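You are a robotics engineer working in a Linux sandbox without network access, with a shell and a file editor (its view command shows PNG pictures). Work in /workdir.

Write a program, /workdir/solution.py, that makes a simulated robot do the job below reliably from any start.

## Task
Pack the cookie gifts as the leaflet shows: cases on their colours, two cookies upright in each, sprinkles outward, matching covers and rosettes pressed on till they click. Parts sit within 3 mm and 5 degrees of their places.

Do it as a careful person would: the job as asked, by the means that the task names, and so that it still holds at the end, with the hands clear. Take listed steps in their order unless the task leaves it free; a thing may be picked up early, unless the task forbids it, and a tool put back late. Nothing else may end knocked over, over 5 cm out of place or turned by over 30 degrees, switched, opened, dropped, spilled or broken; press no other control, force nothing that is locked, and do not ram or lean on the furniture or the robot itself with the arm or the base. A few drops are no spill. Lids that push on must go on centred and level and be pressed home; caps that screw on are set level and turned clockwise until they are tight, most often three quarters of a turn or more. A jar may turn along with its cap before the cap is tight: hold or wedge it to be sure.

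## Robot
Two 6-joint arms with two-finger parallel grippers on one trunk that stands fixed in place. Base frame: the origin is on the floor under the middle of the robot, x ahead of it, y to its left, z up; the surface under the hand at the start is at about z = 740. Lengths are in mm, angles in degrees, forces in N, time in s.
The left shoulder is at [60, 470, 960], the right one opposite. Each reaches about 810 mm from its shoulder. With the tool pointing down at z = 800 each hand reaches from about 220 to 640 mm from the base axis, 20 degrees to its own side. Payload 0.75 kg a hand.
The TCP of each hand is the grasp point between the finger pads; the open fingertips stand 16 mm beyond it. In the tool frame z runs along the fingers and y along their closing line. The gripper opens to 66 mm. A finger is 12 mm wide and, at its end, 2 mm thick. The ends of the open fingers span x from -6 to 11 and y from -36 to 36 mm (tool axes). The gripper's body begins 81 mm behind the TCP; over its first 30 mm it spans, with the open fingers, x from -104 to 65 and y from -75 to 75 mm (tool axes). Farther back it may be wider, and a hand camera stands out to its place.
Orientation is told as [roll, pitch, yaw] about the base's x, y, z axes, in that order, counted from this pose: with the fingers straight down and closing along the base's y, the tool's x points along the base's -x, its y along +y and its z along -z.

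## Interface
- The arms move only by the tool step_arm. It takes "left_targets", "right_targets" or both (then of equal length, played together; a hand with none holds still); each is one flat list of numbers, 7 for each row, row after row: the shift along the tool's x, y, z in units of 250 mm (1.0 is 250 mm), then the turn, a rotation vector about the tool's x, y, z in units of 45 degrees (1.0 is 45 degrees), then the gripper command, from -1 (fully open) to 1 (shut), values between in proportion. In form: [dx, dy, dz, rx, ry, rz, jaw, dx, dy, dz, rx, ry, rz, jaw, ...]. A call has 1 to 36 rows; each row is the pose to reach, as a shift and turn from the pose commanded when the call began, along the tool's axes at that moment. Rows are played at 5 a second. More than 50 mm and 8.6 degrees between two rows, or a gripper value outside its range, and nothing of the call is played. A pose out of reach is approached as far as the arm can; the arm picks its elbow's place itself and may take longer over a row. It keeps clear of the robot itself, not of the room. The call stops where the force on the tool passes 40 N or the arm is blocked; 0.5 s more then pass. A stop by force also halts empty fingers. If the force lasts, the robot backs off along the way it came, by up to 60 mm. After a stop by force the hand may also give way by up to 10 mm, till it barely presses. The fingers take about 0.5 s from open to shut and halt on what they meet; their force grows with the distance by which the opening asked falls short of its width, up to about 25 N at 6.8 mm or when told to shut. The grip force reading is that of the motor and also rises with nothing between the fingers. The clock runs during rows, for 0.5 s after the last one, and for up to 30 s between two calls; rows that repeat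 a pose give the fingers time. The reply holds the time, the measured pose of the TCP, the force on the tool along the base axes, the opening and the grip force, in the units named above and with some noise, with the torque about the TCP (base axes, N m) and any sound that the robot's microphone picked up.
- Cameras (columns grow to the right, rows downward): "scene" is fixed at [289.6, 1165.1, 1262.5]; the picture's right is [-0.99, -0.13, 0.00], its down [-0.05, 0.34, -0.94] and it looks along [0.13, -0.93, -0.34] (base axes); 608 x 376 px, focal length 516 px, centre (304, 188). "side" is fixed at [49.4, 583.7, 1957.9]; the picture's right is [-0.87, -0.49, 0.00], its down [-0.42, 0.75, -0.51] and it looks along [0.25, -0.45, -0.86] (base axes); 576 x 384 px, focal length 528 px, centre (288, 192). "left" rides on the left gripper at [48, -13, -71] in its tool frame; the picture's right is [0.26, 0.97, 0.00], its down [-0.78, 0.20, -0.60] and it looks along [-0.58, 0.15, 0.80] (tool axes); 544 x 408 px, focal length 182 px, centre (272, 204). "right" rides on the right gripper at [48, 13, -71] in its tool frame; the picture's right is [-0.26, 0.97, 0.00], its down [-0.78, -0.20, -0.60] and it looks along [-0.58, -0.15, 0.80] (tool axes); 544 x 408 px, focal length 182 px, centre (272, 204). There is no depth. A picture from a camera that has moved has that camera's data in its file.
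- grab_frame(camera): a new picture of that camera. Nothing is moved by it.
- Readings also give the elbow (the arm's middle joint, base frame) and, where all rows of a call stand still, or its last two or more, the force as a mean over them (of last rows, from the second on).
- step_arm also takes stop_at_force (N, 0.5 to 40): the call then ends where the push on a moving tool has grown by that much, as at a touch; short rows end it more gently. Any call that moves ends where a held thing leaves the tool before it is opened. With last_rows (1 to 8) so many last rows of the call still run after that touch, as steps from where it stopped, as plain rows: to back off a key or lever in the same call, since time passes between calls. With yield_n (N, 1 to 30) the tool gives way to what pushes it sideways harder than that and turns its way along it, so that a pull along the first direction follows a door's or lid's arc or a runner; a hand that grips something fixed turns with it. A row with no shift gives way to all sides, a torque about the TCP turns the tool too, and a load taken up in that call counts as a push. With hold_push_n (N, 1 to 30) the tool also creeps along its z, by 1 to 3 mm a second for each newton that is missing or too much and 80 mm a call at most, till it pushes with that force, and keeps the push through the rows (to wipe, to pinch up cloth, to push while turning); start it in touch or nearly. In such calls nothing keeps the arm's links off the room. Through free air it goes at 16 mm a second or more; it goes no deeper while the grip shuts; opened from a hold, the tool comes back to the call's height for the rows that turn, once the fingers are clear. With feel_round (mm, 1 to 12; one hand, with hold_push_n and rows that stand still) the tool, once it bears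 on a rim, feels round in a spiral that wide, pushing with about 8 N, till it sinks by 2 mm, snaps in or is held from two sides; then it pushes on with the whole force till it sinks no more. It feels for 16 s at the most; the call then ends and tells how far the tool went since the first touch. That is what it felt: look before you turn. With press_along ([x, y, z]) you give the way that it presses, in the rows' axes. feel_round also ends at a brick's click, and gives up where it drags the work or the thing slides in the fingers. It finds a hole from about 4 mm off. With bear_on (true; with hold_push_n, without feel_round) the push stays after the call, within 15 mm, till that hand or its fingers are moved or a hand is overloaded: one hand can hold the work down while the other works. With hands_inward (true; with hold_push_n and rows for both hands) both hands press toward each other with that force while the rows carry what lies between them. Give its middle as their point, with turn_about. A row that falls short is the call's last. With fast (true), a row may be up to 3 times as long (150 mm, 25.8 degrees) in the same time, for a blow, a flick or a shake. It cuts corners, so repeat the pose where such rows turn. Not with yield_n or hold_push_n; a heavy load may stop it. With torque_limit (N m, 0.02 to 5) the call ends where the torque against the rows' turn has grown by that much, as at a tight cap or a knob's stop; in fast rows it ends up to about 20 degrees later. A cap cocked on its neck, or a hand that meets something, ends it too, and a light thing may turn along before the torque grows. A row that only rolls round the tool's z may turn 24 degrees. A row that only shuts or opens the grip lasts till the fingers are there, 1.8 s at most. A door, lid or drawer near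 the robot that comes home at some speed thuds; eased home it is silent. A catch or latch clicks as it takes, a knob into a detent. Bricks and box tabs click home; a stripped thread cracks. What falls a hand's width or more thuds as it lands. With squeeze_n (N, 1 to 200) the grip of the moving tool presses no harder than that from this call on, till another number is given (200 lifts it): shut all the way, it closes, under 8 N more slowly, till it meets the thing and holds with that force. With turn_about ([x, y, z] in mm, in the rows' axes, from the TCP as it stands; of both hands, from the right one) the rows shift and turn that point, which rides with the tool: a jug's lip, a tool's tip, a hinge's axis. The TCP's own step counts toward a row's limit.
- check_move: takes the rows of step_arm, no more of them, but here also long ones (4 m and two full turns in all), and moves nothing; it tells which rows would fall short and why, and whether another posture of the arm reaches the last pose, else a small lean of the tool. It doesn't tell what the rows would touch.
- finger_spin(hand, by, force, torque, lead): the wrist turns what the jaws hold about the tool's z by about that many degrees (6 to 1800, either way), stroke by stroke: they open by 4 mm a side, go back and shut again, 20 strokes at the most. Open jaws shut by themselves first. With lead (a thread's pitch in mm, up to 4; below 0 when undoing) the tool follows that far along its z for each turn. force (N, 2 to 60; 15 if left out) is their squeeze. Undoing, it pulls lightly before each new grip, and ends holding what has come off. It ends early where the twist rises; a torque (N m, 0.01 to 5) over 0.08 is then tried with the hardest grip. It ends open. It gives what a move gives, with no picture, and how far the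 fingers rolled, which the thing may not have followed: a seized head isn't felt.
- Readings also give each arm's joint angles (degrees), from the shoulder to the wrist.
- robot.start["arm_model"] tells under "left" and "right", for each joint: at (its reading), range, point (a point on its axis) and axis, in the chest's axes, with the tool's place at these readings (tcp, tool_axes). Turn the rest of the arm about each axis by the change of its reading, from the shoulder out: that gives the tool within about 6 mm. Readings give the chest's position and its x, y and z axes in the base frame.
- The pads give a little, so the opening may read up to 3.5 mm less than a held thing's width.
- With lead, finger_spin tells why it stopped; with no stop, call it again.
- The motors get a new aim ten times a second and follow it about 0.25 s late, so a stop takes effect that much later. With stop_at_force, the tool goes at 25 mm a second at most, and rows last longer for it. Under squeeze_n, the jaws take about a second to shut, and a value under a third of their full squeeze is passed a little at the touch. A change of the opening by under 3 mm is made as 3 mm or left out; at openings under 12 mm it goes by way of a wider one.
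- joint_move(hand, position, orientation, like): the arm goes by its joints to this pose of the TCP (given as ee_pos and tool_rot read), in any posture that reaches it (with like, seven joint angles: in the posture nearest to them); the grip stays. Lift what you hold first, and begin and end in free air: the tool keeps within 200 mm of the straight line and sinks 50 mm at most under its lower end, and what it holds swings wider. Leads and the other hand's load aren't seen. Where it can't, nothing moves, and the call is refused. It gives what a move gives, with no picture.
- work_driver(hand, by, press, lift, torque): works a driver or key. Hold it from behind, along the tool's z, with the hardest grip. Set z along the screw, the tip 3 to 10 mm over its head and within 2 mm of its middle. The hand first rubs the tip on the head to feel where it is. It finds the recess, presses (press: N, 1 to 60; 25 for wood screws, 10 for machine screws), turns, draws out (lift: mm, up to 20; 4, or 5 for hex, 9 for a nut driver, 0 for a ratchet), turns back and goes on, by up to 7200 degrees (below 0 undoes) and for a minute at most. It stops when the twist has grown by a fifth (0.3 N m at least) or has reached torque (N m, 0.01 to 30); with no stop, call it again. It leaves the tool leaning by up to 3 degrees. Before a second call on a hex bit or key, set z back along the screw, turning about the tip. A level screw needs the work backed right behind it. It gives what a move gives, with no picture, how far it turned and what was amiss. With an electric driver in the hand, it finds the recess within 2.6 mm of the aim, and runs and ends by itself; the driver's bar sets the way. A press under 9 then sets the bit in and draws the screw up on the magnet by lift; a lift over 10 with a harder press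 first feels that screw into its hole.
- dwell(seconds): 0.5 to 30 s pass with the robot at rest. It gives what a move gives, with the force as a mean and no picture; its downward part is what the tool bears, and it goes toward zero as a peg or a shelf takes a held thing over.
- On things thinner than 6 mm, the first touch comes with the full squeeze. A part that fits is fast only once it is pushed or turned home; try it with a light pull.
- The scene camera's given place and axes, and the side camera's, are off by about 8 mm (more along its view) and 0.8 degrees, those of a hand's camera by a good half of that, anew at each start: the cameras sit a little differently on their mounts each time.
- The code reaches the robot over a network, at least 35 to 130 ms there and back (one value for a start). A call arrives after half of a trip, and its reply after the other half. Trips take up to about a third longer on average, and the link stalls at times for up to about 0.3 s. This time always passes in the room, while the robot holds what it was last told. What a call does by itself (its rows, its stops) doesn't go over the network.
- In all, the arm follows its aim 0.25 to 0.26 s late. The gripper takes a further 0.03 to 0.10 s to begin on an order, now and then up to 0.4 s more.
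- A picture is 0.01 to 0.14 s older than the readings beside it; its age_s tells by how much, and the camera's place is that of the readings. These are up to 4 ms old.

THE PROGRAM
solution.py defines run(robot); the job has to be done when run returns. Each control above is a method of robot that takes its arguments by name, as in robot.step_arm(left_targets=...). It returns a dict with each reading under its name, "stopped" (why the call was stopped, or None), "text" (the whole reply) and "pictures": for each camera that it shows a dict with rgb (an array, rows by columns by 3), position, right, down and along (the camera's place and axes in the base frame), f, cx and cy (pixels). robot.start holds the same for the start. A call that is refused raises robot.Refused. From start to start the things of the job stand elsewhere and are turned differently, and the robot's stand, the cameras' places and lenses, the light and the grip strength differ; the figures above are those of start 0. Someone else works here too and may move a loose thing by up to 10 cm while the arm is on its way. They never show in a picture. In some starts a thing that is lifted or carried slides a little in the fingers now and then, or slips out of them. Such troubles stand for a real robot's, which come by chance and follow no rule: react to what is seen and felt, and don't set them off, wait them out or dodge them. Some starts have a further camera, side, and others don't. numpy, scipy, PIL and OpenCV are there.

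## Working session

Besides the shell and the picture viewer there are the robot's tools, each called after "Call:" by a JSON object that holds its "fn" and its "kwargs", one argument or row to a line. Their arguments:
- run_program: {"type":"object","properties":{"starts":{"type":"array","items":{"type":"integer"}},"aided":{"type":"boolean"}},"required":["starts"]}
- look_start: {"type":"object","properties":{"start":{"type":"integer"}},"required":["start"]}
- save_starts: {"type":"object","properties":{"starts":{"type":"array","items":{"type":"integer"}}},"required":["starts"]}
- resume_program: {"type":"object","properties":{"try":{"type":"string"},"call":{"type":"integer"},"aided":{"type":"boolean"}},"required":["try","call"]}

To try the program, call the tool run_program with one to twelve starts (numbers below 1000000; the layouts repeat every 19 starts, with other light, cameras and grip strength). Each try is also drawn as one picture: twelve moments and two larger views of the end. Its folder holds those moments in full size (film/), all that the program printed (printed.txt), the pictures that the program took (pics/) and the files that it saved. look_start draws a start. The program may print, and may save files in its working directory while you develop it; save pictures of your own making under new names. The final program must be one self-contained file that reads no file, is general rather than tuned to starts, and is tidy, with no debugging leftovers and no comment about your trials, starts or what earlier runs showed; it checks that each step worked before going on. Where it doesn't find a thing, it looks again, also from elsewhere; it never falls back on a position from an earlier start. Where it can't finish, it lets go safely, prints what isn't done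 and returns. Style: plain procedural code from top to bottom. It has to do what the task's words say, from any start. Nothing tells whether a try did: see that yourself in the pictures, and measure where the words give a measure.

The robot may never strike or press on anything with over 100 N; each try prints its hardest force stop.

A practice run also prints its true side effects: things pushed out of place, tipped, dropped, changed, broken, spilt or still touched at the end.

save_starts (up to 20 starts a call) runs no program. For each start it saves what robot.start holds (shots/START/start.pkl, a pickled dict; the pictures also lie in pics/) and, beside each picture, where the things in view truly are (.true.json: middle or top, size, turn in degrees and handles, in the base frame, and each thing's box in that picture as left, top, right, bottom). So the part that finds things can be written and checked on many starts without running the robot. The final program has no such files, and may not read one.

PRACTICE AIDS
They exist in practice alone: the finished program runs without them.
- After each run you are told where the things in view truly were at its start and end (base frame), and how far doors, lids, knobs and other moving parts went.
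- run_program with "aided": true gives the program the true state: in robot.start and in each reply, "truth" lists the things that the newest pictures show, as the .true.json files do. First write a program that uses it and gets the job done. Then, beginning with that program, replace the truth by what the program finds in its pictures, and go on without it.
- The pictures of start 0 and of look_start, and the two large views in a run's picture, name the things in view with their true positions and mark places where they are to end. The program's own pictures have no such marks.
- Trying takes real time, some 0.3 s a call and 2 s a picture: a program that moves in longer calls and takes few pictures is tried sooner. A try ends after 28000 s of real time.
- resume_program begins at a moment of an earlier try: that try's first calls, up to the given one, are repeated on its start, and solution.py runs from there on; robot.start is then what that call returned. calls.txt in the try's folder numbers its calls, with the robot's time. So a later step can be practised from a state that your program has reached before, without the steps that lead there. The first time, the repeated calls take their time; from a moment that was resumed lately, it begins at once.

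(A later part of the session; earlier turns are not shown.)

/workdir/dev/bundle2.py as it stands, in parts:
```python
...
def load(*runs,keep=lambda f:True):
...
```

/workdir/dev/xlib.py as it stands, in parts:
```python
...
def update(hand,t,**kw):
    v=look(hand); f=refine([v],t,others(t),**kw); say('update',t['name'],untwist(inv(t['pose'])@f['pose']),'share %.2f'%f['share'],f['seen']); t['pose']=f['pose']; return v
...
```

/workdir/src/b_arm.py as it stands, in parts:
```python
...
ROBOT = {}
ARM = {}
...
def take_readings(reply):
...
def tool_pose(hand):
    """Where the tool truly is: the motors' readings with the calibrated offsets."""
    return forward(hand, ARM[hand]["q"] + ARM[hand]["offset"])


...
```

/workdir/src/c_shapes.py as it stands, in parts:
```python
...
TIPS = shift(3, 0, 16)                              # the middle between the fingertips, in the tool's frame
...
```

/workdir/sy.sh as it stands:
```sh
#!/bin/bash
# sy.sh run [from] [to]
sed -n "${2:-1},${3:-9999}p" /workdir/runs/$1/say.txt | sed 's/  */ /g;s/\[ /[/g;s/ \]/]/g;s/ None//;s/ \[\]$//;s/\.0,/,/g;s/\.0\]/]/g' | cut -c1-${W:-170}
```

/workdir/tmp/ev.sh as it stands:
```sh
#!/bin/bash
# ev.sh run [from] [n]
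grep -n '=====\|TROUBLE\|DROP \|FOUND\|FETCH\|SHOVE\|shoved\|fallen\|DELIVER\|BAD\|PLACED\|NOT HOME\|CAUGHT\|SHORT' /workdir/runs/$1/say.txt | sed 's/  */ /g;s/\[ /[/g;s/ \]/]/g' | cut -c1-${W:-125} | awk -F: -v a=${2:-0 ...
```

Call:
{"fn": "run_program", "kwargs": {
  "starts": [6,3,5,34,29,0],
  "aided": true
}}

```text
start 6: the program ran to its end; ended at 734 s after 467 calls; force stops 0; side effects: none; picture: runs/029_start6/film.png
truly, at the start (base frame, mm): gift display stand middle [491.0, -22.0, 758.0], turned -89.0 degrees; pink cookie case middle [351.0, -278.0, 760.0], turned 77.0 degrees; gift cookie middle [460.0, 208.0, 780.0], turned -89.0 degrees; gift cookie middle [470.0, -252.0, 780.0], turned -89.0 degrees; red cookie case middle [333.0, 218.0, 760.0], turned 43.0 degrees; gift cookie middle [496.0, 208.0, 780.0], turned -89.0 degrees; gift cookie middle [506.0, -252.0, 780.0], turned -89.0 degrees; teal cookie case middle [594.0, 76.0, 760.0], turned 69.0 degrees; gift cookie middle [532.0, 209.0, 780.0], turned -89.0 degrees; gift cookie middle [542.0, -251.0, 780.0], turned -89.0 degrees; pink striped cover middle [379.0, -374.0, 774.0], turned -82.0 degrees; gold rosette middle [352.0, 318.0, 755.0], turned 29.0 degrees; red striped cover middle [627.0, -295.0, 774.0], turned 154.0 degrees; gold rosette middle [609.0, 249.0, 755.0], turned -157.0 degrees; teal striped cover middle [349.0, -479.0, 770.0], turned 174.0 degrees; gold rosette middle [626.0, 337.0, 755.0], turned -45.0 degrees
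truly, at the end (base frame, mm): gift display stand middle [492.0, -23.0, 758.0], turned -87.0 degrees; pink cookie case middle [486.0, 70.0, 772.0], turned 93.0 degrees; gift cookie middle [473.0, 70.0, 791.0], turned -87.0 degrees; gift cookie middle [480.0, -24.0, 791.0], turned -87.0 degrees; red cookie case middle [493.0, -24.0, 772.0], turned 93.0 degrees; gift cookie middle [496.0, 208.0, 781.0], turned -89.0 degrees; gift cookie middle [506.0, -24.0, 791.0], turned 93.0 degrees; teal cookie case middle [386.0, 218.0, 760.0], turned 68.0 degrees; gift cookie middle [500.0, 72.0, 791.0], turned 93.0 degrees; gift cookie middle [542.0, -251.0, 781.0], turned -89.0 degrees; pink striped cover middle [486.0, 70.0, 803.0], turned -87.0 degrees; gold rosette middle [486.0, 70.0, 832.0], turned 3.0 degrees; red striped cover middle [493.0, -24.0, 803.0], turned -87.0 degrees; gold rosette middle [610.0, 249.0, 755.0], turned -157.0 degrees; teal striped cover middle [350.0, -479.0, 770.0], turned 174.0 degrees; gold rosette middle [493.0, -24.0, 832.0], turned -88.0 degrees
Trouble: there is no way to fetch the teal case.
Trouble: there is no way to fetch the teal case.
Trouble: there is no way to fetch the teal case.
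Trouble: there is no way to fetch the teal case.
Trouble: there is no way to fetch the teal case.
Trouble: there is no way to fetch the teal case.
Trouble: there is no way to fetch the teal case.
The pink gift is packed.
The red gift is packed.
Not done: the teal gift lacks its case, cookie, cookie, cover, rosette.
[]

start 3: the program ran to its end; ended at 1233 s after 800 calls; force stops 0; side effects: cg cover pink on the floor; cg rosette is still touched; picture: runs/029_start3/film.png
truly, at the start (base frame, mm): gift display stand middle [485.0, -70.0, 758.0], turned -90.0 degrees; pink cookie case middle [342.0, -288.0, 760.0], turned -97.0 degrees; gift cookie middle [459.0, 160.0, 780.0], turned -90.0 degrees; gift cookie middle [459.0, -300.0, 780.0], turned -90.0 degrees; red cookie case middle [595.0, -21.0, 760.0], turned -31.0 degrees; gift cookie middle [495.0, 160.0, 780.0], turned -90.0 degrees; gift cookie middle [495.0, -300.0, 780.0], turned -90.0 degrees; teal cookie case middle [322.0, 154.0, 760.0], turned 51.0 degrees; gift cookie middle [531.0, 160.0, 780.0], turned -90.0 degrees; gift cookie middle [531.0, -300.0, 780.0], turned -90.0 degrees; pink striped cover middle [425.0, -535.0, 770.0], turned -95.0 degrees; gold rosette middle [612.0, 265.0, 755.0], turned -2.0 degrees; red striped cover middle [648.0, -362.0, 772.0], turned -117.0 degrees; gold rosette middle [682.0, 210.0, 747.0], turned -115.0 degrees; teal striped cover middle [329.0, -439.0, 774.0], turned 81.0 degrees; gold rosette middle [324.0, 238.0, 755.0], turned 112.0 degrees
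truly, at the end (base frame, mm): gift display stand middle [488.0, -73.0, 758.0], turned -89.0 degrees; pink cookie case middle [485.0, 18.0, 772.0], turned 92.0 degrees; gift cookie middle [471.0, 18.0, 791.0], turned -88.0 degrees; gift cookie middle [477.0, -164.0, 791.0], turned -89.0 degrees; red cookie case middle [489.0, -74.0, 772.0], turned -89.0 degrees; gift cookie middle [476.0, -75.0, 791.0], turned -89.0 degrees; gift cookie middle [503.0, -74.0, 791.0], turned 91.0 degrees; teal cookie case middle [491.0, -166.0, 772.0], turned 91.0 degrees; gift cookie middle [499.0, 19.0, 791.0], turned 92.0 degrees; gift cookie middle [503.0, -167.0, 791.0], turned 91.0 degrees; pink striped cover middle [360.0, -152.0, 26.0], turned 38.0 degrees; gold rosette middle [41.0, -93.0, 152.0], turned -2.0 degrees; red striped cover middle [489.0, -74.0, 803.0], turned -88.0 degrees; gold rosette middle [489.0, -74.0, 832.0], turned -135.0 degrees; teal striped cover middle [491.0, -166.0, 803.0], turned 91.0 degrees; gold rosette middle [491.0, -166.0, 832.0], turned 91.0 degrees
Trouble: the held thing left the tool.
Trouble: the held thing left the tool.
Trouble: the held thing left the tool.
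Trouble: the pink cover is not to be found.
Trouble: there is no cover for the pink gift.
Trouble: there is no cover for the pink gift.
Trouble: there is no cover for the pink gift.
Trouble: there is no cover for the pink gift.
Trouble: there is no cover for the pink gift.
Trouble: the held thing left the tool.
Trouble: the rosette 1 is not to be found.
Trouble: the held thing left the tool.
Not done: the pink gift lacks its cover, rosette.
The red gift is packed.
The teal gift is packed.
['teal case', 'red case', 'pink cover', 'rosette 1', 'rosette 2']

start 5: the program ran to its end; ended at 709 s after 466 calls; force stops 0; side effects: none; picture: runs/029_start5/film.png
truly, at the start (base frame, mm): gift display stand middle [485.0, -20.0, 758.0], turned -90.0 degrees; pink cookie case middle [582.0, -57.0, 760.0], turned -13.0 degrees; gift cookie middle [459.0, 210.0, 780.0], turned -90.0 degrees; gift cookie middle [459.0, -250.0, 780.0], turned -90.0 degrees; red cookie case middle [349.0, 219.0, 760.0], turned 129.0 degrees; gift cookie middle [495.0, 210.0, 780.0], turned -90.0 degrees; gift cookie middle [495.0, -250.0, 780.0], turned -90.0 degrees; teal cookie case middle [387.0, -47.0, 760.0], turned 38.0 degrees; gift cookie middle [531.0, 210.0, 780.0], turned -90.0 degrees; gift cookie middle [531.0, -250.0, 780.0], turned -90.0 degrees; pink striped cover middle [473.0, -476.0, 770.0], turned 179.0 degrees; gold rosette middle [631.0, 325.0, 755.0], turned 133.0 degrees; red striped cover middle [667.0, -284.0, 770.0], turned -80.0 degrees; gold rosette middle [484.0, 310.0, 755.0], turned -113.0 degrees; teal striped cover middle [306.0, -362.0, 774.0], turned 97.0 degrees; gold rosette middle [645.0, 262.0, 752.0], turned -161.0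 degrees
truly, at the end (base frame, mm): gift display stand middle [480.0, -23.0, 758.0], turned -95.0 degrees; pink cookie case middle [487.0, 69.0, 772.0], turned 87.0 degrees; gift cookie middle [459.0, 210.0, 780.0], turned -90.0 degrees; gift cookie middle [460.0, -113.0, 791.0], turned -95.0 degrees; red cookie case middle [480.0, -23.0, 772.0], turned 85.0 degrees; gift cookie middle [474.0, 71.0, 791.0], turned -93.0 degrees; gift cookie middle [467.0, -21.0, 790.0], turned -95.0 degrees; teal cookie case middle [473.0, -114.0, 772.0], turned 85.0 degrees; gift cookie middle [531.0, 210.0, 780.0], turned -90.0 degrees; gift cookie middle [501.0, 67.0, 791.0], turned 87.0 degrees; pink striped cover middle [487.0, 69.0, 803.0], turned 87.0 degrees; gold rosette middle [487.0, 69.0, 832.0], turned 86.0 degrees; red striped cover middle [667.0, -284.0, 770.0], turned -80.0 degrees; gold rosette middle [484.0, 310.0, 755.0], turned -113.0 degrees; teal striped cover middle [306.0, -362.0, 774.0], turned 97.0 degrees; gold rosette middle [645.0, 262.0, 752.0], turned -161.0 degrees
Trouble: the held thing left the tool.
Trouble: the held thing left the tool.
Trouble: the held thing left the tool.
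Trouble: there is no way to fetch the cookie 6.
Trouble: the cookie 4 is out of reach.
Trouble: the cookie 4 is out of reach.
Trouble: the cookie 4 is out of reach.
Trouble: the cookie 4 is out of reach.
Trouble: the cookie 4 is out of reach.
Trouble: the cookie 4 is out of reach.
Trouble: the cookie 4 is out of reach.
Trouble: the cookie 4 is out of reach.
Trouble: the cookie 4 is out of reach.
Trouble: the cookie 4 is out of reach.
Trouble: the cookie 4 is out of reach.
Trouble: the cookie 4 is out of reach.
Trouble: the cookie 4 is out of reach.
Trouble: the cookie 4 is out of reach.
Trouble: the held thing left the tool.
The pink gift is packed.
Not done: the red gift lacks its cookie, cover, rosette.
Not done: the teal gift lacks its cookie, cover, rosette.
['pink case', 'red case', 'cookie 6', 'rosette 1']

start 34: the program ran to its end; ended at 1090 s after 768 calls; force stops 0; side effects: none; picture: runs/029_start34/film.png
truly, at the start (base frame, mm): gift display stand middle [485.0, -20.0, 758.0], turned -90.0 degrees; pink cookie case middle [343.0, -265.0, 760.0], turned -85.0 degrees; gift cookie middle [459.0, 210.0, 780.0], turned -90.0 degrees; gift cookie middle [459.0, -250.0, 780.0], turned -90.0 degrees; red cookie case middle [577.0, -13.0, 760.0], turned 91.0 degrees; gift cookie middle [495.0, 210.0, 780.0], turned -90.0 degrees; gift cookie middle [495.0, -250.0, 780.0], turned -90.0 degrees; teal cookie case middle [327.0, 14.0, 760.0], turned -90.0 degrees; gift cookie middle [531.0, 210.0, 780.0], turned -90.0 degrees; gift cookie middle [531.0, -250.0, 780.0], turned -90.0 degrees; pink striped cover middle [490.0, -475.0, 771.0], turned 45.0 degrees; gold rosette middle [365.0, 323.0, 755.0], turned -135.0 degrees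; red striped cover middle [663.0, -368.0, 770.0], turned -102.0 degrees; gold rosette middle [681.0, 305.0, 747.0], turned -14.0 degrees; teal striped cover middle [365.0, -525.0, 766.0], turned 17.0 degrees; gold rosette middle [455.0, 317.0, 755.0], turned -174.0 degrees
truly, at the end (base frame, mm): gift display stand middle [479.0, -16.0, 758.0], turned -86.0 degrees; pink cookie case middle [472.0, 75.0, 772.0], turned -86.0 degrees; gift cookie middle [459.0, 74.0, 791.0], turned -86.0 degrees; gift cookie middle [474.0, -110.0, 791.0], turned -86.0 degrees; red cookie case middle [478.0, -15.0, 772.0], turned 95.0 degrees; gift cookie middle [465.0, -17.0, 790.0], turned -85.0 degrees; gift cookie middle [491.0, -12.0, 790.0], turned 94.0 degrees; teal cookie case middle [486.0, -108.0, 772.0], turned -86.0 degrees; gift cookie middle [486.0, 76.0, 791.0], turned 94.0 degrees; gift cookie middle [500.0, -107.0, 791.0], turned 93.0 degrees; pink striped cover middle [472.0, 75.0, 803.0], turned 94.0 degrees; gold rosette middle [486.0, -108.0, 832.0], turned -175.0 degrees; red striped cover middle [478.0, -15.0, 803.0], turned -85.0 degrees; gold rosette middle [478.0, -15.0, 832.0], turned 95.0 degrees; teal striped cover middle [486.0, -108.0, 803.0], turned 94.0 degrees; gold rosette middle [472.0, 75.0, 832.0], turned 139.0 degrees
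Trouble: the held thing left the tool.
Trouble: the fingers missed the red cover.
Trouble: the fingers missed the red cover.
Trouble: the fingers missed the red cover.
Trouble: the held thing left the tool.
Trouble: the held thing left the tool.
The pink gift is packed.
The red gift is packed.
The teal gift is packed.
['red case', 'red cover', 'rosette 3']

start 29: the program ran to its end; ended at 965 s after 624 calls; force stops 0; side effects: cg cover teal on the floor; picture: runs/029_start29/film.png
truly, at the start (base frame, mm): gift display stand middle [426.0, 62.0, 758.0], turned 176.0 degrees; pink cookie case middle [338.0, -142.0, 760.0], turned -80.0 degrees; gift cookie middle [461.0, 222.0, 780.0], turned -90.0 degrees; gift cookie middle [461.0, -238.0, 780.0], turned -90.0 degrees; red cookie case middle [602.0, -35.0, 760.0], turned 8.0 degrees; gift cookie middle [497.0, 222.0, 780.0], turned -90.0 degrees; gift cookie middle [497.0, -238.0, 780.0], turned -90.0 degrees; teal cookie case middle [345.0, 214.0, 760.0], turned -7.0 degrees; gift cookie middle [533.0, 222.0, 780.0], turned -90.0 degrees; gift cookie middle [533.0, -238.0, 780.0], turned -90.0 degrees; pink striped cover middle [532.0, -379.0, 774.0], turned -11.0 degrees; gold rosette middle [348.0, 282.0, 755.0], turned 102.0 degrees; red striped cover middle [655.0, -318.0, 772.0], turned -168.0 degrees; gold rosette middle [483.0, 299.0, 755.0], turned 88.0 degrees; teal striped cover middle [357.0, -335.0, 774.0], turned -141.0 degrees; gold rosette middle [365.0, 340.0, 755.0], turned 127.0 degrees
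truly, at the end (base frame, mm): gift display stand middle [421.0, 67.0, 758.0], turned 170.0 degrees; pink cookie case middle [512.0, 52.0, 772.0], turned -8.0 degrees; gift cookie middle [458.0, 222.0, 780.0], turned -90.0 degrees; gift cookie middle [511.0, 38.0, 791.0], turned -8.0 degrees; red cookie case middle [422.0, 68.0, 772.0], turned -9.0 degrees; gift cookie middle [329.0, 71.0, 790.0], turned -10.0 degrees; gift cookie middle [421.0, 54.0, 791.0], turned -9.0 degrees; teal cookie case middle [332.0, 83.0, 772.0], turned -10.0 degrees; gift cookie middle [332.0, 98.0, 790.0], turned 170.0 degrees; gift cookie middle [514.0, 66.0, 791.0], turned 173.0 degrees; pink striped cover middle [512.0, 52.0, 803.0], turned 172.0 degrees; gold rosette middle [512.0, 52.0, 832.0], turned 127.0 degrees; red striped cover middle [655.0, -318.0, 772.0], turned -168.0 degrees; gold rosette middle [482.0, 297.0, 755.0], turned 86.0 degrees; teal striped cover middle [-24.0, -381.0, 25.0], turned 169.0 degrees; gold rosette middle [365.0, 340.0, 755.0], turned 127.0 degrees
Trouble: the held thing left the tool.
Trouble: the red case has moved.
Trouble: the red case has moved.
Trouble: the held thing left the tool.
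Trouble: the cookie 3 is not to be found.
Trouble: there is no cookie for the red gift.
Trouble: there is no cookie for the red gift.
Trouble: there is no cookie for the red gift.
Trouble: there is no cookie for the red gift.
Trouble: there is no cookie for the red gift.
Trouble: there is no cookie for the red gift.
Trouble: there is no cookie for the red gift.
Trouble: the held thing left the tool.
Trouble: the teal cover is not to be found.
Trouble: there is no cover for the teal gift.
Trouble: there is no cover for the teal gift.
Trouble: there is no cover for the teal gift.
Trouble: there is no cover for the teal gift.
Trouble: there is no cover for the teal gift.
Trouble: the held thing left the tool.
The pink gift is packed.
Not done: the red gift lacks its cookie, cover, rosette.
Not done: the teal gift lacks its cover, rosette.
['red case', 'cookie 3', 'teal cover', 'rosette 2']

start 0: the program ran to its end; ended at 839 s after 594 calls; force stops 0; side effects: none; picture: runs/029_start0/film.png
truly, at the start (base frame, mm): gift display stand middle [485.0, -20.0, 758.0], turned -90.0 degrees; pink cookie case middle [310.0, -136.0, 760.0], turned 87.0 degrees; gift cookie middle [459.0, 210.0, 780.0], turned -90.0 degrees; gift cookie middle [459.0, -250.0, 780.0], turned -90.0 degrees; red cookie case middle [583.0, -55.0, 760.0], turned -116.0 degrees; gift cookie middle [495.0, 210.0, 780.0], turned -90.0 degrees; gift cookie middle [495.0, -250.0, 780.0], turned -90.0 degrees; teal cookie case middle [387.0, 66.0, 760.0], turned -29.0 degrees; gift cookie middle [531.0, 210.0, 780.0], turned -90.0 degrees; gift cookie middle [531.0, -250.0, 780.0], turned -90.0 degrees; pink striped cover middle [592.0, -382.0, 774.0], turned -45.0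 degrees; gold rosette middle [628.0, 270.0, 755.0], turned -71.0 degrees; red striped cover middle [345.0, -309.0, 774.0], turned -42.0 degrees; gold rosette middle [334.0, 349.0, 755.0], turned 25.0 degrees; teal striped cover middle [317.0, -407.0, 774.0], turned -73.0 degrees; gold rosette middle [377.0, 269.0, 755.0], turned 8.0 degrees
truly, at the end (base frame, mm): gift display stand middle [480.0, -19.0, 758.0], turned -86.0 degrees; pink cookie case middle [474.0, 72.0, 772.0], turned -86.0 degrees; gift cookie middle [460.0, 71.0, 791.0], turned -87.0 degrees; gift cookie middle [473.0, -113.0, 791.0], turned -86.0 degrees; red cookie case middle [479.0, -20.0, 772.0], turned -86.0 degrees; gift cookie middle [466.0, -21.0, 791.0], turned -86.0 degrees; gift cookie middle [492.0, -21.0, 791.0], turned 94.0 degrees; teal cookie case middle [486.0, -112.0, 772.0], turned 94.0 degrees; gift cookie middle [487.0, 73.0, 791.0], turned 93.0 degrees; gift cookie middle [501.0, -111.0, 791.0], turned 94.0 degrees; pink striped cover middle [474.0, 72.0, 803.0], turned 94.0 degrees; gold rosette middle [479.0, -20.0, 832.0], turned -87.0 degrees; red striped cover middle [479.0, -20.0, 803.0], turned -86.0 degrees; gold rosette middle [474.0, 72.0, 832.0], turned 3.0 degrees; teal striped cover middle [486.0, -112.0, 803.0], turned -86.0 degrees; gold rosette middle [486.0, -112.0, 832.0], turned -41.0 degrees
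Trouble: the teal case has moved.
Trouble: the teal case has moved.
Trouble: the held thing left the tool.
Trouble: the held thing left the tool.
Trouble: the held thing left the tool.
The pink gift is packed.
The red gift is packed.
The teal gift is packed.
['pink cover', 'red cover', 'rosette 3']
```

```bash
cd /workdir; tmp/ev.sh 029_start6 0 40; cat dev/dry.py; cat dev/mkres.py
```

```text
11:[30] fit teal cover [346.8 -475.1 746.5 8.9 0.4 -6.8] share 0.40 col 0.70 n 213 BAD
14:[58] fit teal cover [347.7 -475.8 746.1 8.6 -0.8 -5.8] share 0.39 col 0.68 n 425 BAD
21:[86] ===== 0 case pink
32:[100] DELIVER pink case right lean 24 cost 25
51:[126] PLACED pink case [-0.3 0.7 -0.5 -0.6 -0.1 -0.1] share 0.95 col 0.87 n 188
54:[126] ===== 1 case teal
55:[126] SHOVE teal case [594.63 73.44] left lean 48 [7.29 66.32 0.]
59:[135] shoved [8.2, -9.3, -5.9]
61:[138] SHOVE teal case [612.95 120.47] left lean 28 [-53.43 -44.15 0.]
65:[146] shoved [13.7, -7.9, -4.5]
67:[149] TROUBLE there is no way to fetch the teal case 
68:[151] TROUBLE there is no way to fetch the teal case 
69:[151] TROUBLE there is no way to fetch the teal case 
70:[151] TROUBLE there is no way to fetch the teal case 
71:[151] TROUBLE there is no way to fetch the teal case 
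72:[151] TROUBLE there is no way to fetch the teal case 
73:[151] TROUBLE there is no way to fetch the teal case 
74:[151] ===== 2 case red
75:[151] DELIVER red case left lean 0 cost 1
99:[179] PLACED red case [-0.1 0.6 -0. 1. -0.3 0.] share 0.99 col 0.74 n 202
102:[179] ===== 3 cookie pink
103:[179] DELIVER cookie 6 left lean 0 cost 0
124:[202] PLACED cookie 6 [-0.7 -1. 0.2 -1.7 0.2 2.4] share 0.63 col 0.79 n 167
127:[202] ===== 4 cookie teal
128:[202] ===== 5 cookie red
129:[202] DELIVER cookie 3 right lean 0 cost 1
155:[232] PLACED cookie 3 [-1. 0.3 0.5 -0.6 0.4 -0.2] share 0.71 col 0.81 n 164
158:[232] ===== 6 cookie pink
159:[232] DELIVER cookie 4 left lean 0 cost 3
185:[262] PLACED cookie 4 [-0.2 1.1 -0.3 2.3 -0.3 1.2] share 0.80 col 0.84 n 199
188:[262] ===== 7 cookie teal
189:[262] ===== 8 cookie red
190:[262] DELIVER cookie 2 right lean 0 cost 4
211:[292] PLACED cookie 2 [-0.6 -0.7 1.4 0.3 -0.9 -0.2] share 0.66 col 0.67 n 142
214:[292] ===== 9 cover pink
215:[292] DELIVER pink cover right lean 24 cost 26
226:[309] fit pink case [0. 0. 0. 0. 0. 0.] share 0.00 col 0.00 n 0 BAD
231:[316] PLACED pink cover [0.2 -0.3 2.1 -0.1 -0. -0.] share 0.92 col 0.99 n 62
234:[316] ===== 10 cover teal
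235:[316] ===== 11 cover red
# dry run of the planning, with teleporting moves
import pickle,sys,glob,time,random
exec(open('/workdir/dev/bundle2.py').read())
np.set_printoptions(precision=0,suppress=True)
RUNS={}
for r in sorted(glob.glob('/workdir/runs/02[256]_*')):
    try: D=pickle.load(open(r+'/log.pkl','rb'))
    except Exception: continue
    s=[v for v in D['snap'].values() if v[0]==0]
    if s: RUNS[int(r.split('start')[1])%19]=s[0][1]
OUT=[]
def say(*a):
    if a[0] in('FETCH','SHOVE','TROUBLE','SLIDE'): OUT.append(' '.join(str(x) for x in a))
def snap(*a): pass
def truth(*a): pass
def setup(k):
    S=pickle.loads(RUNS[k]); THINGS.clear(); THINGS.update(S['THINGS']); ARM.update(S['ARM']); WORK.clear(); OUT.clear()
    for t in THINGS.values(): t['shape']=shp(t['name']); t['tries']=0
    class L: Refused=KeyboardInterrupt
    ROBOT.update(link=L,upset=False,heard='')
def pick(h,t,g): t['base']=None
def set_down(h,t,s): t.update(pose=s,free=FLAT)
def shove(t,h,touch,s): t.update(pose=shift(*(SHOVE*unit(s)))@level(*t['pose'][:2,3],BOARD_Z,yaw_of(t['pose'])),free=FLAT)
def insert(h,t,b,s): t.update(pose=b['pose']@s,base=b['name'],free=FLAT)
def slide_stand(route): relocate(THINGS['stand'],route[-1])
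def free_hand(h): pass
def find_lost(): pass
print=lambda *a,_p=print: None if str(a[0]).startswith('Trouble') else _p(*a)
import sys,pickle,base64,zlib
D=pickle.load(open(f'/workdir/runs/{sys.argv[1]}/log.pkl','rb')); base=len(open(f'/workdir/runs/{sys.argv[1]}/calls.txt').read().strip().split('\n'))-len(D['log'])
print({k+base:v[0] for k,v in D['snap'].items()})
if len(sys.argv)>2:
    b=base64.b64encode(zlib.compress(D['snap'][int(sys.argv[2])-base][1])).decode()
    open('/workdir/dev/state.py','w').write(f'''
def resume(robot):
    import pickle,base64,zlib
    ROBOT.update(link=robot,heard='',upset=False)
    for k,v in pickle.loads(zlib.decompress(base64.b64decode("{b}"))).items(): globals()[k].update(v)
    if 'reshape' in globals():
        for t in THINGS.values(): reshape(t); t.setdefault('tries',0); t['pose']=twist(untwist(t['pose']))
''')
```

View /workdir/runs/029_start6/film.png

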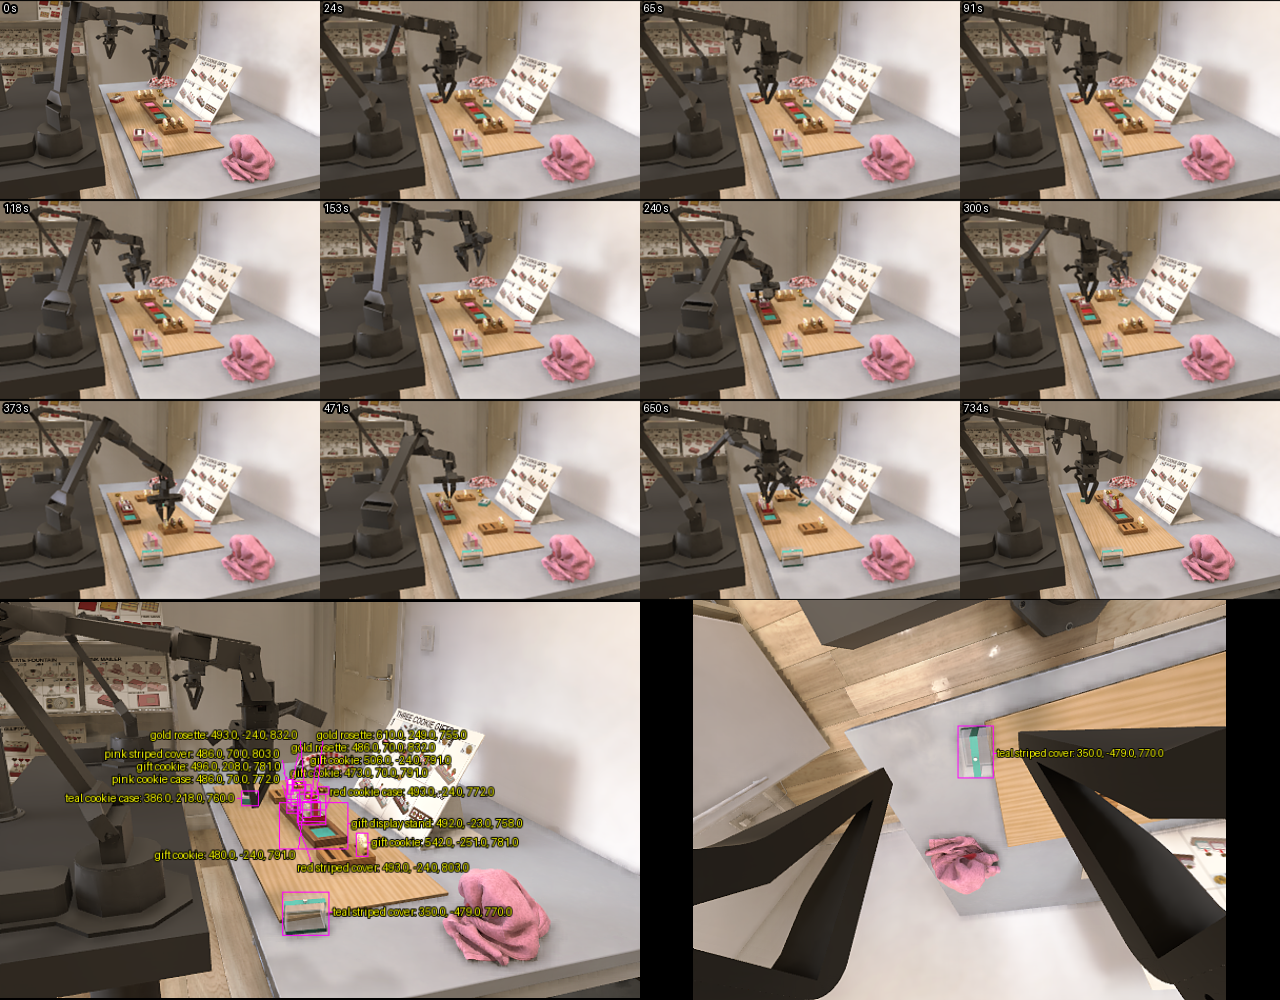

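```bash
cd /workdir && W=150 ./sy.sh 029_start6 1 22; W=150 ./sy.sh 029_start6 54 70; cat dev/bundle2.py | head -40; ls tmp/dr*.py; cat tmp/dr5.py
```

```text
[30] mount 192 [-3.4 4.3 7.7 -0.3 0.1 -0.2]
[30] mount 189 [4.6 4.3 11.3 -0.3 0.2 0.2]
[30] fit stand [492.1 -23.2 749.6 0. 0. -89.1] share 0.89 col 1.00 n 2154 
[30] fit rack 1 [505.5 -252.4 749.8 0. 0. -89.4] share 0.70 col 0.96 n 1159 
[30] fit rack 2 [498. 206.5 749.1 0. 0. -88.9] share 0.68 col 0.93 n 1061 
[30] fit pink case [351.2 -277.7 749.3 0. 0. 77.2] share 0.83 col 0.85 n 875 
[30] fit teal case [595. 74.2 750.6 0. 0. 68.7] share 0.85 col 0.75 n 1245 
[30] fit red case [335.3 217. 749.4 0. 0. 42.3] share 0.81 col 0.70 n 739 
[30] fit pink cover [377.5 -375.8 748.4 0. 0. -82.5] share 0.61 col 0.96 n 468 
[30] fit red cover [626.5 -297.6 749.5 0. 0. -25.6] share 0.63 col 0.87 n 596 
[30] fit teal cover [346.8 -475.1 746.5 8.9 0.4 -6.8] share 0.40 col 0.70 n 213 BAD
[58] fit pink cover [0.1 0. -0.1 0. 0. -0.2] share 0.61 col 0.96 n 879 
[58] fit red cover [0. -0.2 0.2 0. 0. -0.3] share 0.63 col 0.87 n 1117 
[58] fit teal cover [347.7 -475.8 746.1 8.6 -0.8 -5.8] share 0.39 col 0.68 n 425 BAD
[86] fit pink cover [-0.1 0. -0.1 0. 0. -0.] share 0.61 col 0.96 n 1361 
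[86] fit red cover [0. 0.1 -0.1 0. 0. -0.1] share 0.62 col 0.87 n 1784 
[86] fit teal cover [347.3 -476.1 745.8 7.8 -0.1 -6.1] share 0.47 col 0.74 n 658 
[86] fit rosette 1 [627.4 333.8 748.9 0. 0. 2.6] share 0.63 col 0.78 n 1011 
[86] fit rosette 2 [611.4 244.9 748. 0. 0. -22.2] share 0.58 col 0.82 n 1100 
[86] fit rosette 3 [354.3 316.5 748.2 0. 0. -14.5] share 0.61 col 0.80 n 906 
[86] ===== 0 case pink
[86] ROUTE 11
[126] ===== 1 case teal
[126] SHOVE teal case [594.63 73.44] left lean 48 [7.29 66.32 0.]
[130] fit teal case [1.6 -1.6 -1.4 0. 0. -0.1] share 0.95 col 0.62 n 165 
[132] fit teal case [0.5 -0.1 0.1 0. 0. 0.2] share 0.92 col 0.69 n 155 
[134] at grasp [0.15 0.32 0.33]
[135] shoved [8.2, -9.3, -5.9]
[138] fit teal case [5. -10. 1.5 -0. 0. 0.8] share 0.93 col 0.72 n 157 
[138] SHOVE teal case [612.95 120.47] left lean 28 [-53.43 -44.15 0.]
[141] fit teal case [-1.6 1.1 -0. -0. -0. -0.3] share 0.93 col 0.81 n 209 
[143] fit teal case [-0.4 -0. -0.2 0. 0. 0.1] share 0.94 col 0.83 n 167 
[145] at grasp [-0.62 -0.42 0.1]
[146] shoved [13.7, -7.9, -4.5]
[149] fit teal case [-4.9 -6. 0.8 -0. 0. -17.1] share 0.96 col 0.78 n 162 
[149] TROUBLE there is no way to fetch the teal case 
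[151] TROUBLE there is no way to fetch the teal case 
[151] TROUBLE there is no way to fetch the teal case 
[151] TROUBLE there is no way to fetch the teal case 
exec(open('/workdir/dev/bundle.py').read())
SH={}
def shp(name):
    if name not in SH:
        w=name.replace('junk ','').split(); SH[name]=globals()[w[1]+'_shape'](w[0]) if w[0] in COLOURS else globals()[w[0]+'_shape']()
    return SH[name]
def load(*runs,keep=lambda f:True):
    o=[]
    for r in runs:
        run='/workdir/runs/'+r; D=pickle.load(open(run+'/log.pkl','rb')); base=len(open(run+'/calls.txt').read().strip().split('\n'))-len(D['log'])
        for f in D['fits']:
            if not keep(f): continue
            v=f['view']; p=loadpic(run,0,v['hand'],D['log'][f['n']-1][2]['pictures'][v['hand']])
            v.update(image=np.clip(p['rgb']*v['gain'],0,255).round().astype(np.uint8),focal=p['f'],centre=np.array([p['cx'],p['cy']])-.5,fingers=fingers_shape(v['width']))
            def fam(n): return [n]+[x for k,(P,b) in f['things'].items() if b==n for x in fam(k)]
            own=fam(f['name']); f['run']=r
            f['solids']=np.concatenate([v['fingers'][1]@inv(v['tool'])@v['camera']]+[shp(k)['solids']@inv(P)@v['camera'] for k,(P,b) in f['things'].items() if k not in own and k!='board'])
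            f['kids']=[(k,inv(f['things'][f['name']][0])@f['things'][k][0]) for k in own[1:]]; o.append(f)
    return o
def show(fs,sc,crop,cols,pose=lambda f:f['pose']):
    o=[]; c=[int(x*sc) for x in crop]
    for ff in fs:
        ff=ff if isinstance(ff,list) else [ff]; v=vw(ff[0]); it=[]
        for f in ff:
            parts=[(f['name'],np.eye(4))]+f['kids']
            it+=[(shp(k),inv(v['camera'])@pose(f)@T,np.concatenate([f['solids']]+[shp(k2)['solids']@inv(pose(f)@T2)@v['camera'] for k2,T2 in parts if k2!=k])) for k,T in parts]
        im=overlay(v,it,sc)[c[1]:c[3],c[0]:c[2]].copy(); cv2.putText(im,'%s %d'%(ff[0]['run'][-6:],ff[0]['n']),(4,16),0,.6,(255,255,0),2); o.append(im)
    o+=[o[0]*0]*(-len(o)%cols); Image.fromarray(np.vstack([np.hstack(o[i:i+cols]) for i in range(0,len(o),cols)])).save('/workdir/tmp/a.png')
tmp/dr1.py
tmp/dr2.py
tmp/dr3.py
tmp/dr4.py
tmp/dr5.py
exec(open('/workdir/dev/dry.py').read())
rng=np.random.default_rng(int(sys.argv[1])); import collections; C=collections.Counter()
for k in range(19):
    setup(k); bring_stand()
    for t in of_kind('case'):
        P0=t['pose']
        if P0[0,3]<520: continue
        for rep in range(5):
            for _ in range(200):
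                P=shift(*carry(spin(z=rng.uniform(0,360)),(rng.uniform(30,100),0,0)))@P0@spin(z=rng.uniform(-30,30))
                if on_board(t,P,-12) and distance_to(carry(P,bulk(t)),others(t))>5: break
            t['pose']=P; res=[]
            for _ in range(4):
                ways=cheapest_grasps(t,RG if 'RG' in globals() else (RG:=rough_grasps('case')),66)
                res.append('none' if not ways else 'last' if ways[0][0]>LAST_RESORT else 'ok')
                if res[-1]=='ok': break
                p=plan_shoving(t)
                if not p: break
                shove(t,*p)
            C[tuple(res)]+=1
            if res[-1]=='none': print(k,P[:2,3],round(yaw_of(P)),res)
        t['pose']=P0
print(C)
```

```bash
cd /workdir && grep -n -A22 'def drag\|def plan_drag' src_v026b/*.py | cut -d- -f3- | cut -c1-170 | head -70; grep -l 'DRAG' runs/*/say.txt; grep -h -A8 'DRAG' runs/02[5-7]*/say.txt | cut -c1-140 | head -40
```

```text
runs/027_start6/say.txt
[126] DRAG teal case [594.56  74.05] left lean 32 [-60.62  35.     0.  ]
[130] fit teal case [ 0.6 -1.  -1.1  0.   0.  -0.3] share 0.90 col 0.72 n 175 
[132] fit teal case [-0.1 -0.2 -0.   0.   0.  -0.1] share 0.86 col 0.78 n 138 
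[134] at grasp [0.64 0.12 0.29]
[135] dragged [8.5, -7.6, -4.8] [-2.6 -1.1 -0.6  0.3 -0.2  0.2]
[139] fit teal case [-15.5  -7.1   0.5  -0.    0.    0.1] share 0.07 col 0.18 n 173 BAD
[139] fit teal case [ -7.3 -51.7  -1.1  -0.    0.   -0.3] share 0.44 col 0.93 n 48 
[139] DRAG teal case [579.14  84.9 ] left lean 24 [-67.61  18.12   0.  ]
[142] fit teal case [ -3.4 -16.2   2.2   0.    0.    0.5] share 0.87 col 0.71 n 126 
[142] TROUBLE the teal case has moved 
[144] DRAG teal case [592.97  75.75] left lean 32 [-67.61  18.12   0.  ]
[147] fit teal case [ 0.3  0.1  0.3  0.   0.  -0. ] share 0.90 col 0.73 n 175 
[149] fit teal case [-0.2  0.   0.1  0.   0.  -0.1] share 0.84 col 0.76 n 141 
[151] at grasp [ 0.14 -0.46 -0.05]
[152] dragged [6.3, -5.0, -4.4] [-0.5 -0.7 -0.2 -0.   0.   0.2]
[156] fit teal case [  2.3 -10.2  -1.1  -0.    0.    1.1] share 0.08 col 0.13 n 157 BAD
[156] fit teal case [159.8 -50.3   0.5  -0.    0.   -8.8] share 0.18 col 0.53 n 110 BAD
[165] fit teal case [  6.3 -68.4   1.3  -0.    0.    0.2] share 0.88 col 0.83 n 625 
[165] DRAG teal case [590.17  76.39] left lean 28 [-67.61  18.12   0.  ]
[168] fit teal case [ 0.3  0.1  0.3  0.   0.  -0. ] share 0.89 col 0.83 n 169 
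[170] fit teal case [ 0.  -0.1 -0.1  0.   0.  -0.1] share 0.83 col 0.85 n 138 
[174] at grasp [ 0.18  0.02 -0.08]
[175] dragged [9.0, -8.4, -4.4] [-1.5 -0.5 -1.2  0.2 -0.2  0.5]
[179] fit teal case [ -6.2 -15.4   0.1   0.   -0.  -50.1] share 0.01 col 0.07 n 142 BAD
[179] fit teal case [161.7 -68.5  -0.6  -0.   -0.   75.8] share 0.26 col 0.46 n 62 BAD
[188] fit teal case [  5.6 -69.5   1.6  -0.   -0.   -0.1] share 0.88 col 0.82 n 629 
[188] DRAG teal case [588.45  76.84] left lean 28 [-67.61  18.12   0.  ]
[191] fit teal case [ 0.6 -0.1 -0.   0.   0.   0. ] share 0.91 col 0.84 n 170 
[193] fit teal case [-0.2 -0.   0.2  0.   0.  -0.1] share 0.82 col 0.86 n 138 
[195] at grasp [-0.06 -0.58  0.43]
[196] dragged [6.4, -6.0, -4.8] [-1.1  0.2 -0.8  0.2 -0.3  0.2]
[200] fit teal case [ 4.2 -1.4  0.5  0.   0.  -0.3] share 0.06 col 0.05 n 168 BAD
[200] fit teal case [  8.7 -53.7  -1.   -0.    0.    0.2] share 0.38 col 0.83 n 32 BAD
[209] fit teal case [  7.2 -67.7   1.3  -0.    0.    0.3] share 0.88 col 0.82 n 626 
[209] TROUBLE the teal case is out of reach 
[209] DRAG teal case [584.98  77.58] left lean 28 [-67.61  18.12   0.  ]
[212] fit teal case [ 0.5 -0.1 -0.   0.   0.  -0.1] share 0.89 col 0.79 n 163 
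[214] fit teal case [ 0.   0.1  0.1  0.   0.  -0.1] share 0.83 col 0.86 n 135 
[216] at grasp [ 0.44 -0.68  0.2 ]
[217] dragged [5.6, -5.6, -4.9] [-0.  -0.6 -0.7  0.2 -0.2  0.3]
```

```bash
cd /workdir && ls runs/027_start6/ runs/027_start6/film; cat > tmp/q1.py <<'E'
import pickle
exec(open('/workdir/dev/bundle2.py').read())
np.set_printoptions(precision=1,suppress=True,linewidth=200)
D=pickle.load(open('/workdir/runs/027_start6/log.pkl','rb'))
S=pickle.loads([v for v in D['snap'].values() if v[0]==1][0][1]); ARM.update(S['ARM']); ROBOT.update(heard='')
print(S['THINGS']['teal case']['pose'][:3,3])
for k in range(130,139):
    n,kw,d=D['log'][k]
    if 'left_ee_pos' in d:
        take_readings(d); T=tool_pose('left'); print(k,n,(T@TIPS)[:3,3],T[:3,2]*100,T[:3,1]*100,d['left_width'],d['left_ft_force'])
    else: print(k,n)
E
python tmp/q1.py; grep -n -B2 -A25 'def plan_drag\|def drag' runs/027_start6/*.py | head -70
```

```text
runs/027_start6/:
calls.txt
film
film.png
log.pkl
pics
printed.txt
say.txt
solution.py

runs/027_start6/film:
00_0s.png
01_38s.png
02_77s.png
03_118s.png
04_188s.png
05_265s.png
06_412s.png
07_569s.png
08_746s.png
09_883s.png
10_1036s.png
11_1192s.png
[594.6  74.1 750.6]
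130 step_arm [581.3  80.2 794. ] [ 48.9 -18.9 -85.2] [36.7 93.   0.4] 0.0 [-8.6, 6.4, 3.3]
131 grab_frame
132 step_arm [595.   74.5 773.4] [ 48.7 -19.1 -85.2] [36.8 93.   0.2] 0.0 [-11.0, 8.6, 3.1]
133 step_arm [595.2  74.  773.6] [ 48.8 -19.4 -85.1] [36.8 93.  -0.1] 0.0 [2.5, -2.6, -1.5]
134 step_arm [533.9 110.9 767.5] [ 49.2 -18.9 -85. ] [36.1 93.2  0.2] 0.0 [8.5, -7.6, -4.8]
135 step_arm [533.  110.3 772.4] [ 48.8 -19.  -85.2] [36.4 93.1  0.1] 0.0 [4.0, -4.0, -5.3]
136 step_arm [533.1 110.3 772.6] [ 48.8 -19.  -85.2] [36.4 93.1  0.1] 0.0 [5.2, -4.6, -5.6]
137 step_arm [505.7 122.  818.6] [ 48.4 -18.7 -85.5] [36.2 93.2  0.2] 0.0 [8.5, -6.7, -4.6]
138 grab_frame
1229-
1230-
1231:def plan_dragging(case):
1232-    """A way (hand, touch, pull) to draw a case nearer with the shut fingertips in its hollow, or None."""
1233-    ways, middle = [], case["pose"][:3, 3]
1234-    for cost, hand, touch in cheapest_grasps(case, grasps_all_round(CASE_DIVIDER + 1.5, 15), 0):
1235-        for way, length in itertools.product(range(0, 360, 15), (30, 50, 70)):
1236-            pull = carry(spin(z=way), (length, 0, 0))
1237-            gain = norm(middle - SHOULDER[hand]) - norm(middle + pull - SHOULDER[hand])
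1238-            if gain > 20:
1239-                ways.append((0.5 * cost - gain, hand, touch, pull))
1240-    for _, hand, touch, pull in sorted(ways, key=lambda way: way[0]):
1241-        places = [shift(*(part * pull)) @ case["pose"] for part in (0.33, 0.66, 1)]
1242-        room = [distance_to(carry(place, bulk(case)), others(case)) for place in places]
1243-        if (min(room) > 8 and room[-1] > 14 and on_board(case, places[-1], 5)
1244-                and all(room_for_hand(place @ touch, 0, others(case)) > 2 for place in places)):
1245-            return hand, touch, pull
1246-    return None
1247-
1248-
1249-# ---------------------------------------------------------------- looking for things
1250-
1251-# Where the left hand looks from: position, yaw, lean and the way it leans. The right hand mirrors it.
1252-SURVEY = ((430, 200, 990, 60, 10, 0), (330, 330, 1000, 0, -10, 0), (540, 420, 1000, 0, 12, 0),
1253-          (440, 120, 1010, 0, 3, -40), (540, 100, 960, -85, 20, -40), (400, 60, 980, -120, 5, -50))
1254-
1255-
1256-def survey(lift=0.0):
--
1508-
1509-
1510:def drag(case, hand, touch, pull):
1511-    """Draws a case over the board, with the shut fingertips pressing lightly on its divider."""
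1512-    approach(hand, case, touch, 0)
1513-    start = shift(z=-4.5) @ case["pose"] @ touch
1514-    case.update(held=inv(tool_pose(hand)) @ case["pose"], hand=hand)
1515-    r = move(hand, start, shift(*pull) @ start, stride=8, free=False)
1516-    say('dragged', r[hand + '_ft_force'], untwist(inv(tool_pose(hand)) @ shift(*pull) @ start).round(1))  #dbg
1517-    move(hand, shift(z=6) @ tool_pose(hand), stride=6, free=False)
1518-    leave_on_board(hand, case, 0)
1519-
1520-
1521-def fetch(thing, targets, keep_clear):
1522-    """Brings a thing to a free spot, or at least nearer."""
1523-    ways = cheapest_grasps(thing, rough_grasps(thing["kind"]), OPENING[thing["kind"]])
1524-    if thing["kind"] == "case" and thing["pose"][2, 3] < BOARD_Z + 4 and all(w[0] > LAST_RESORT for w in ways):
1525-        plan = plan_dragging(thing)
1526-        if plan:
1527-            say('DRAG', thing['name'], thing['pose'][:2, 3], plan[0], 'lean %.0f' % (180 - tilt_of(plan[1])), plan[2])  #dbg
1528-            return drag(thing, *plan)
1529-    hand, grasp, spot = plan_fetching(thing, ways, targets, keep_clear)
1530-    say('FETCH', thing['name'], hand, 'cost %.0f lean %.0f' % (ways[0][0], 180 - tilt_of(grasp)), spot[:2, 3], round(yaw_of(spot)))  #dbg
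1531-    pick(hand, thing, grasp)
1532-    set_down(hand, thing, spot)
1533-
1534-
1535-def lookouts(hand, thing, base, seat):
```

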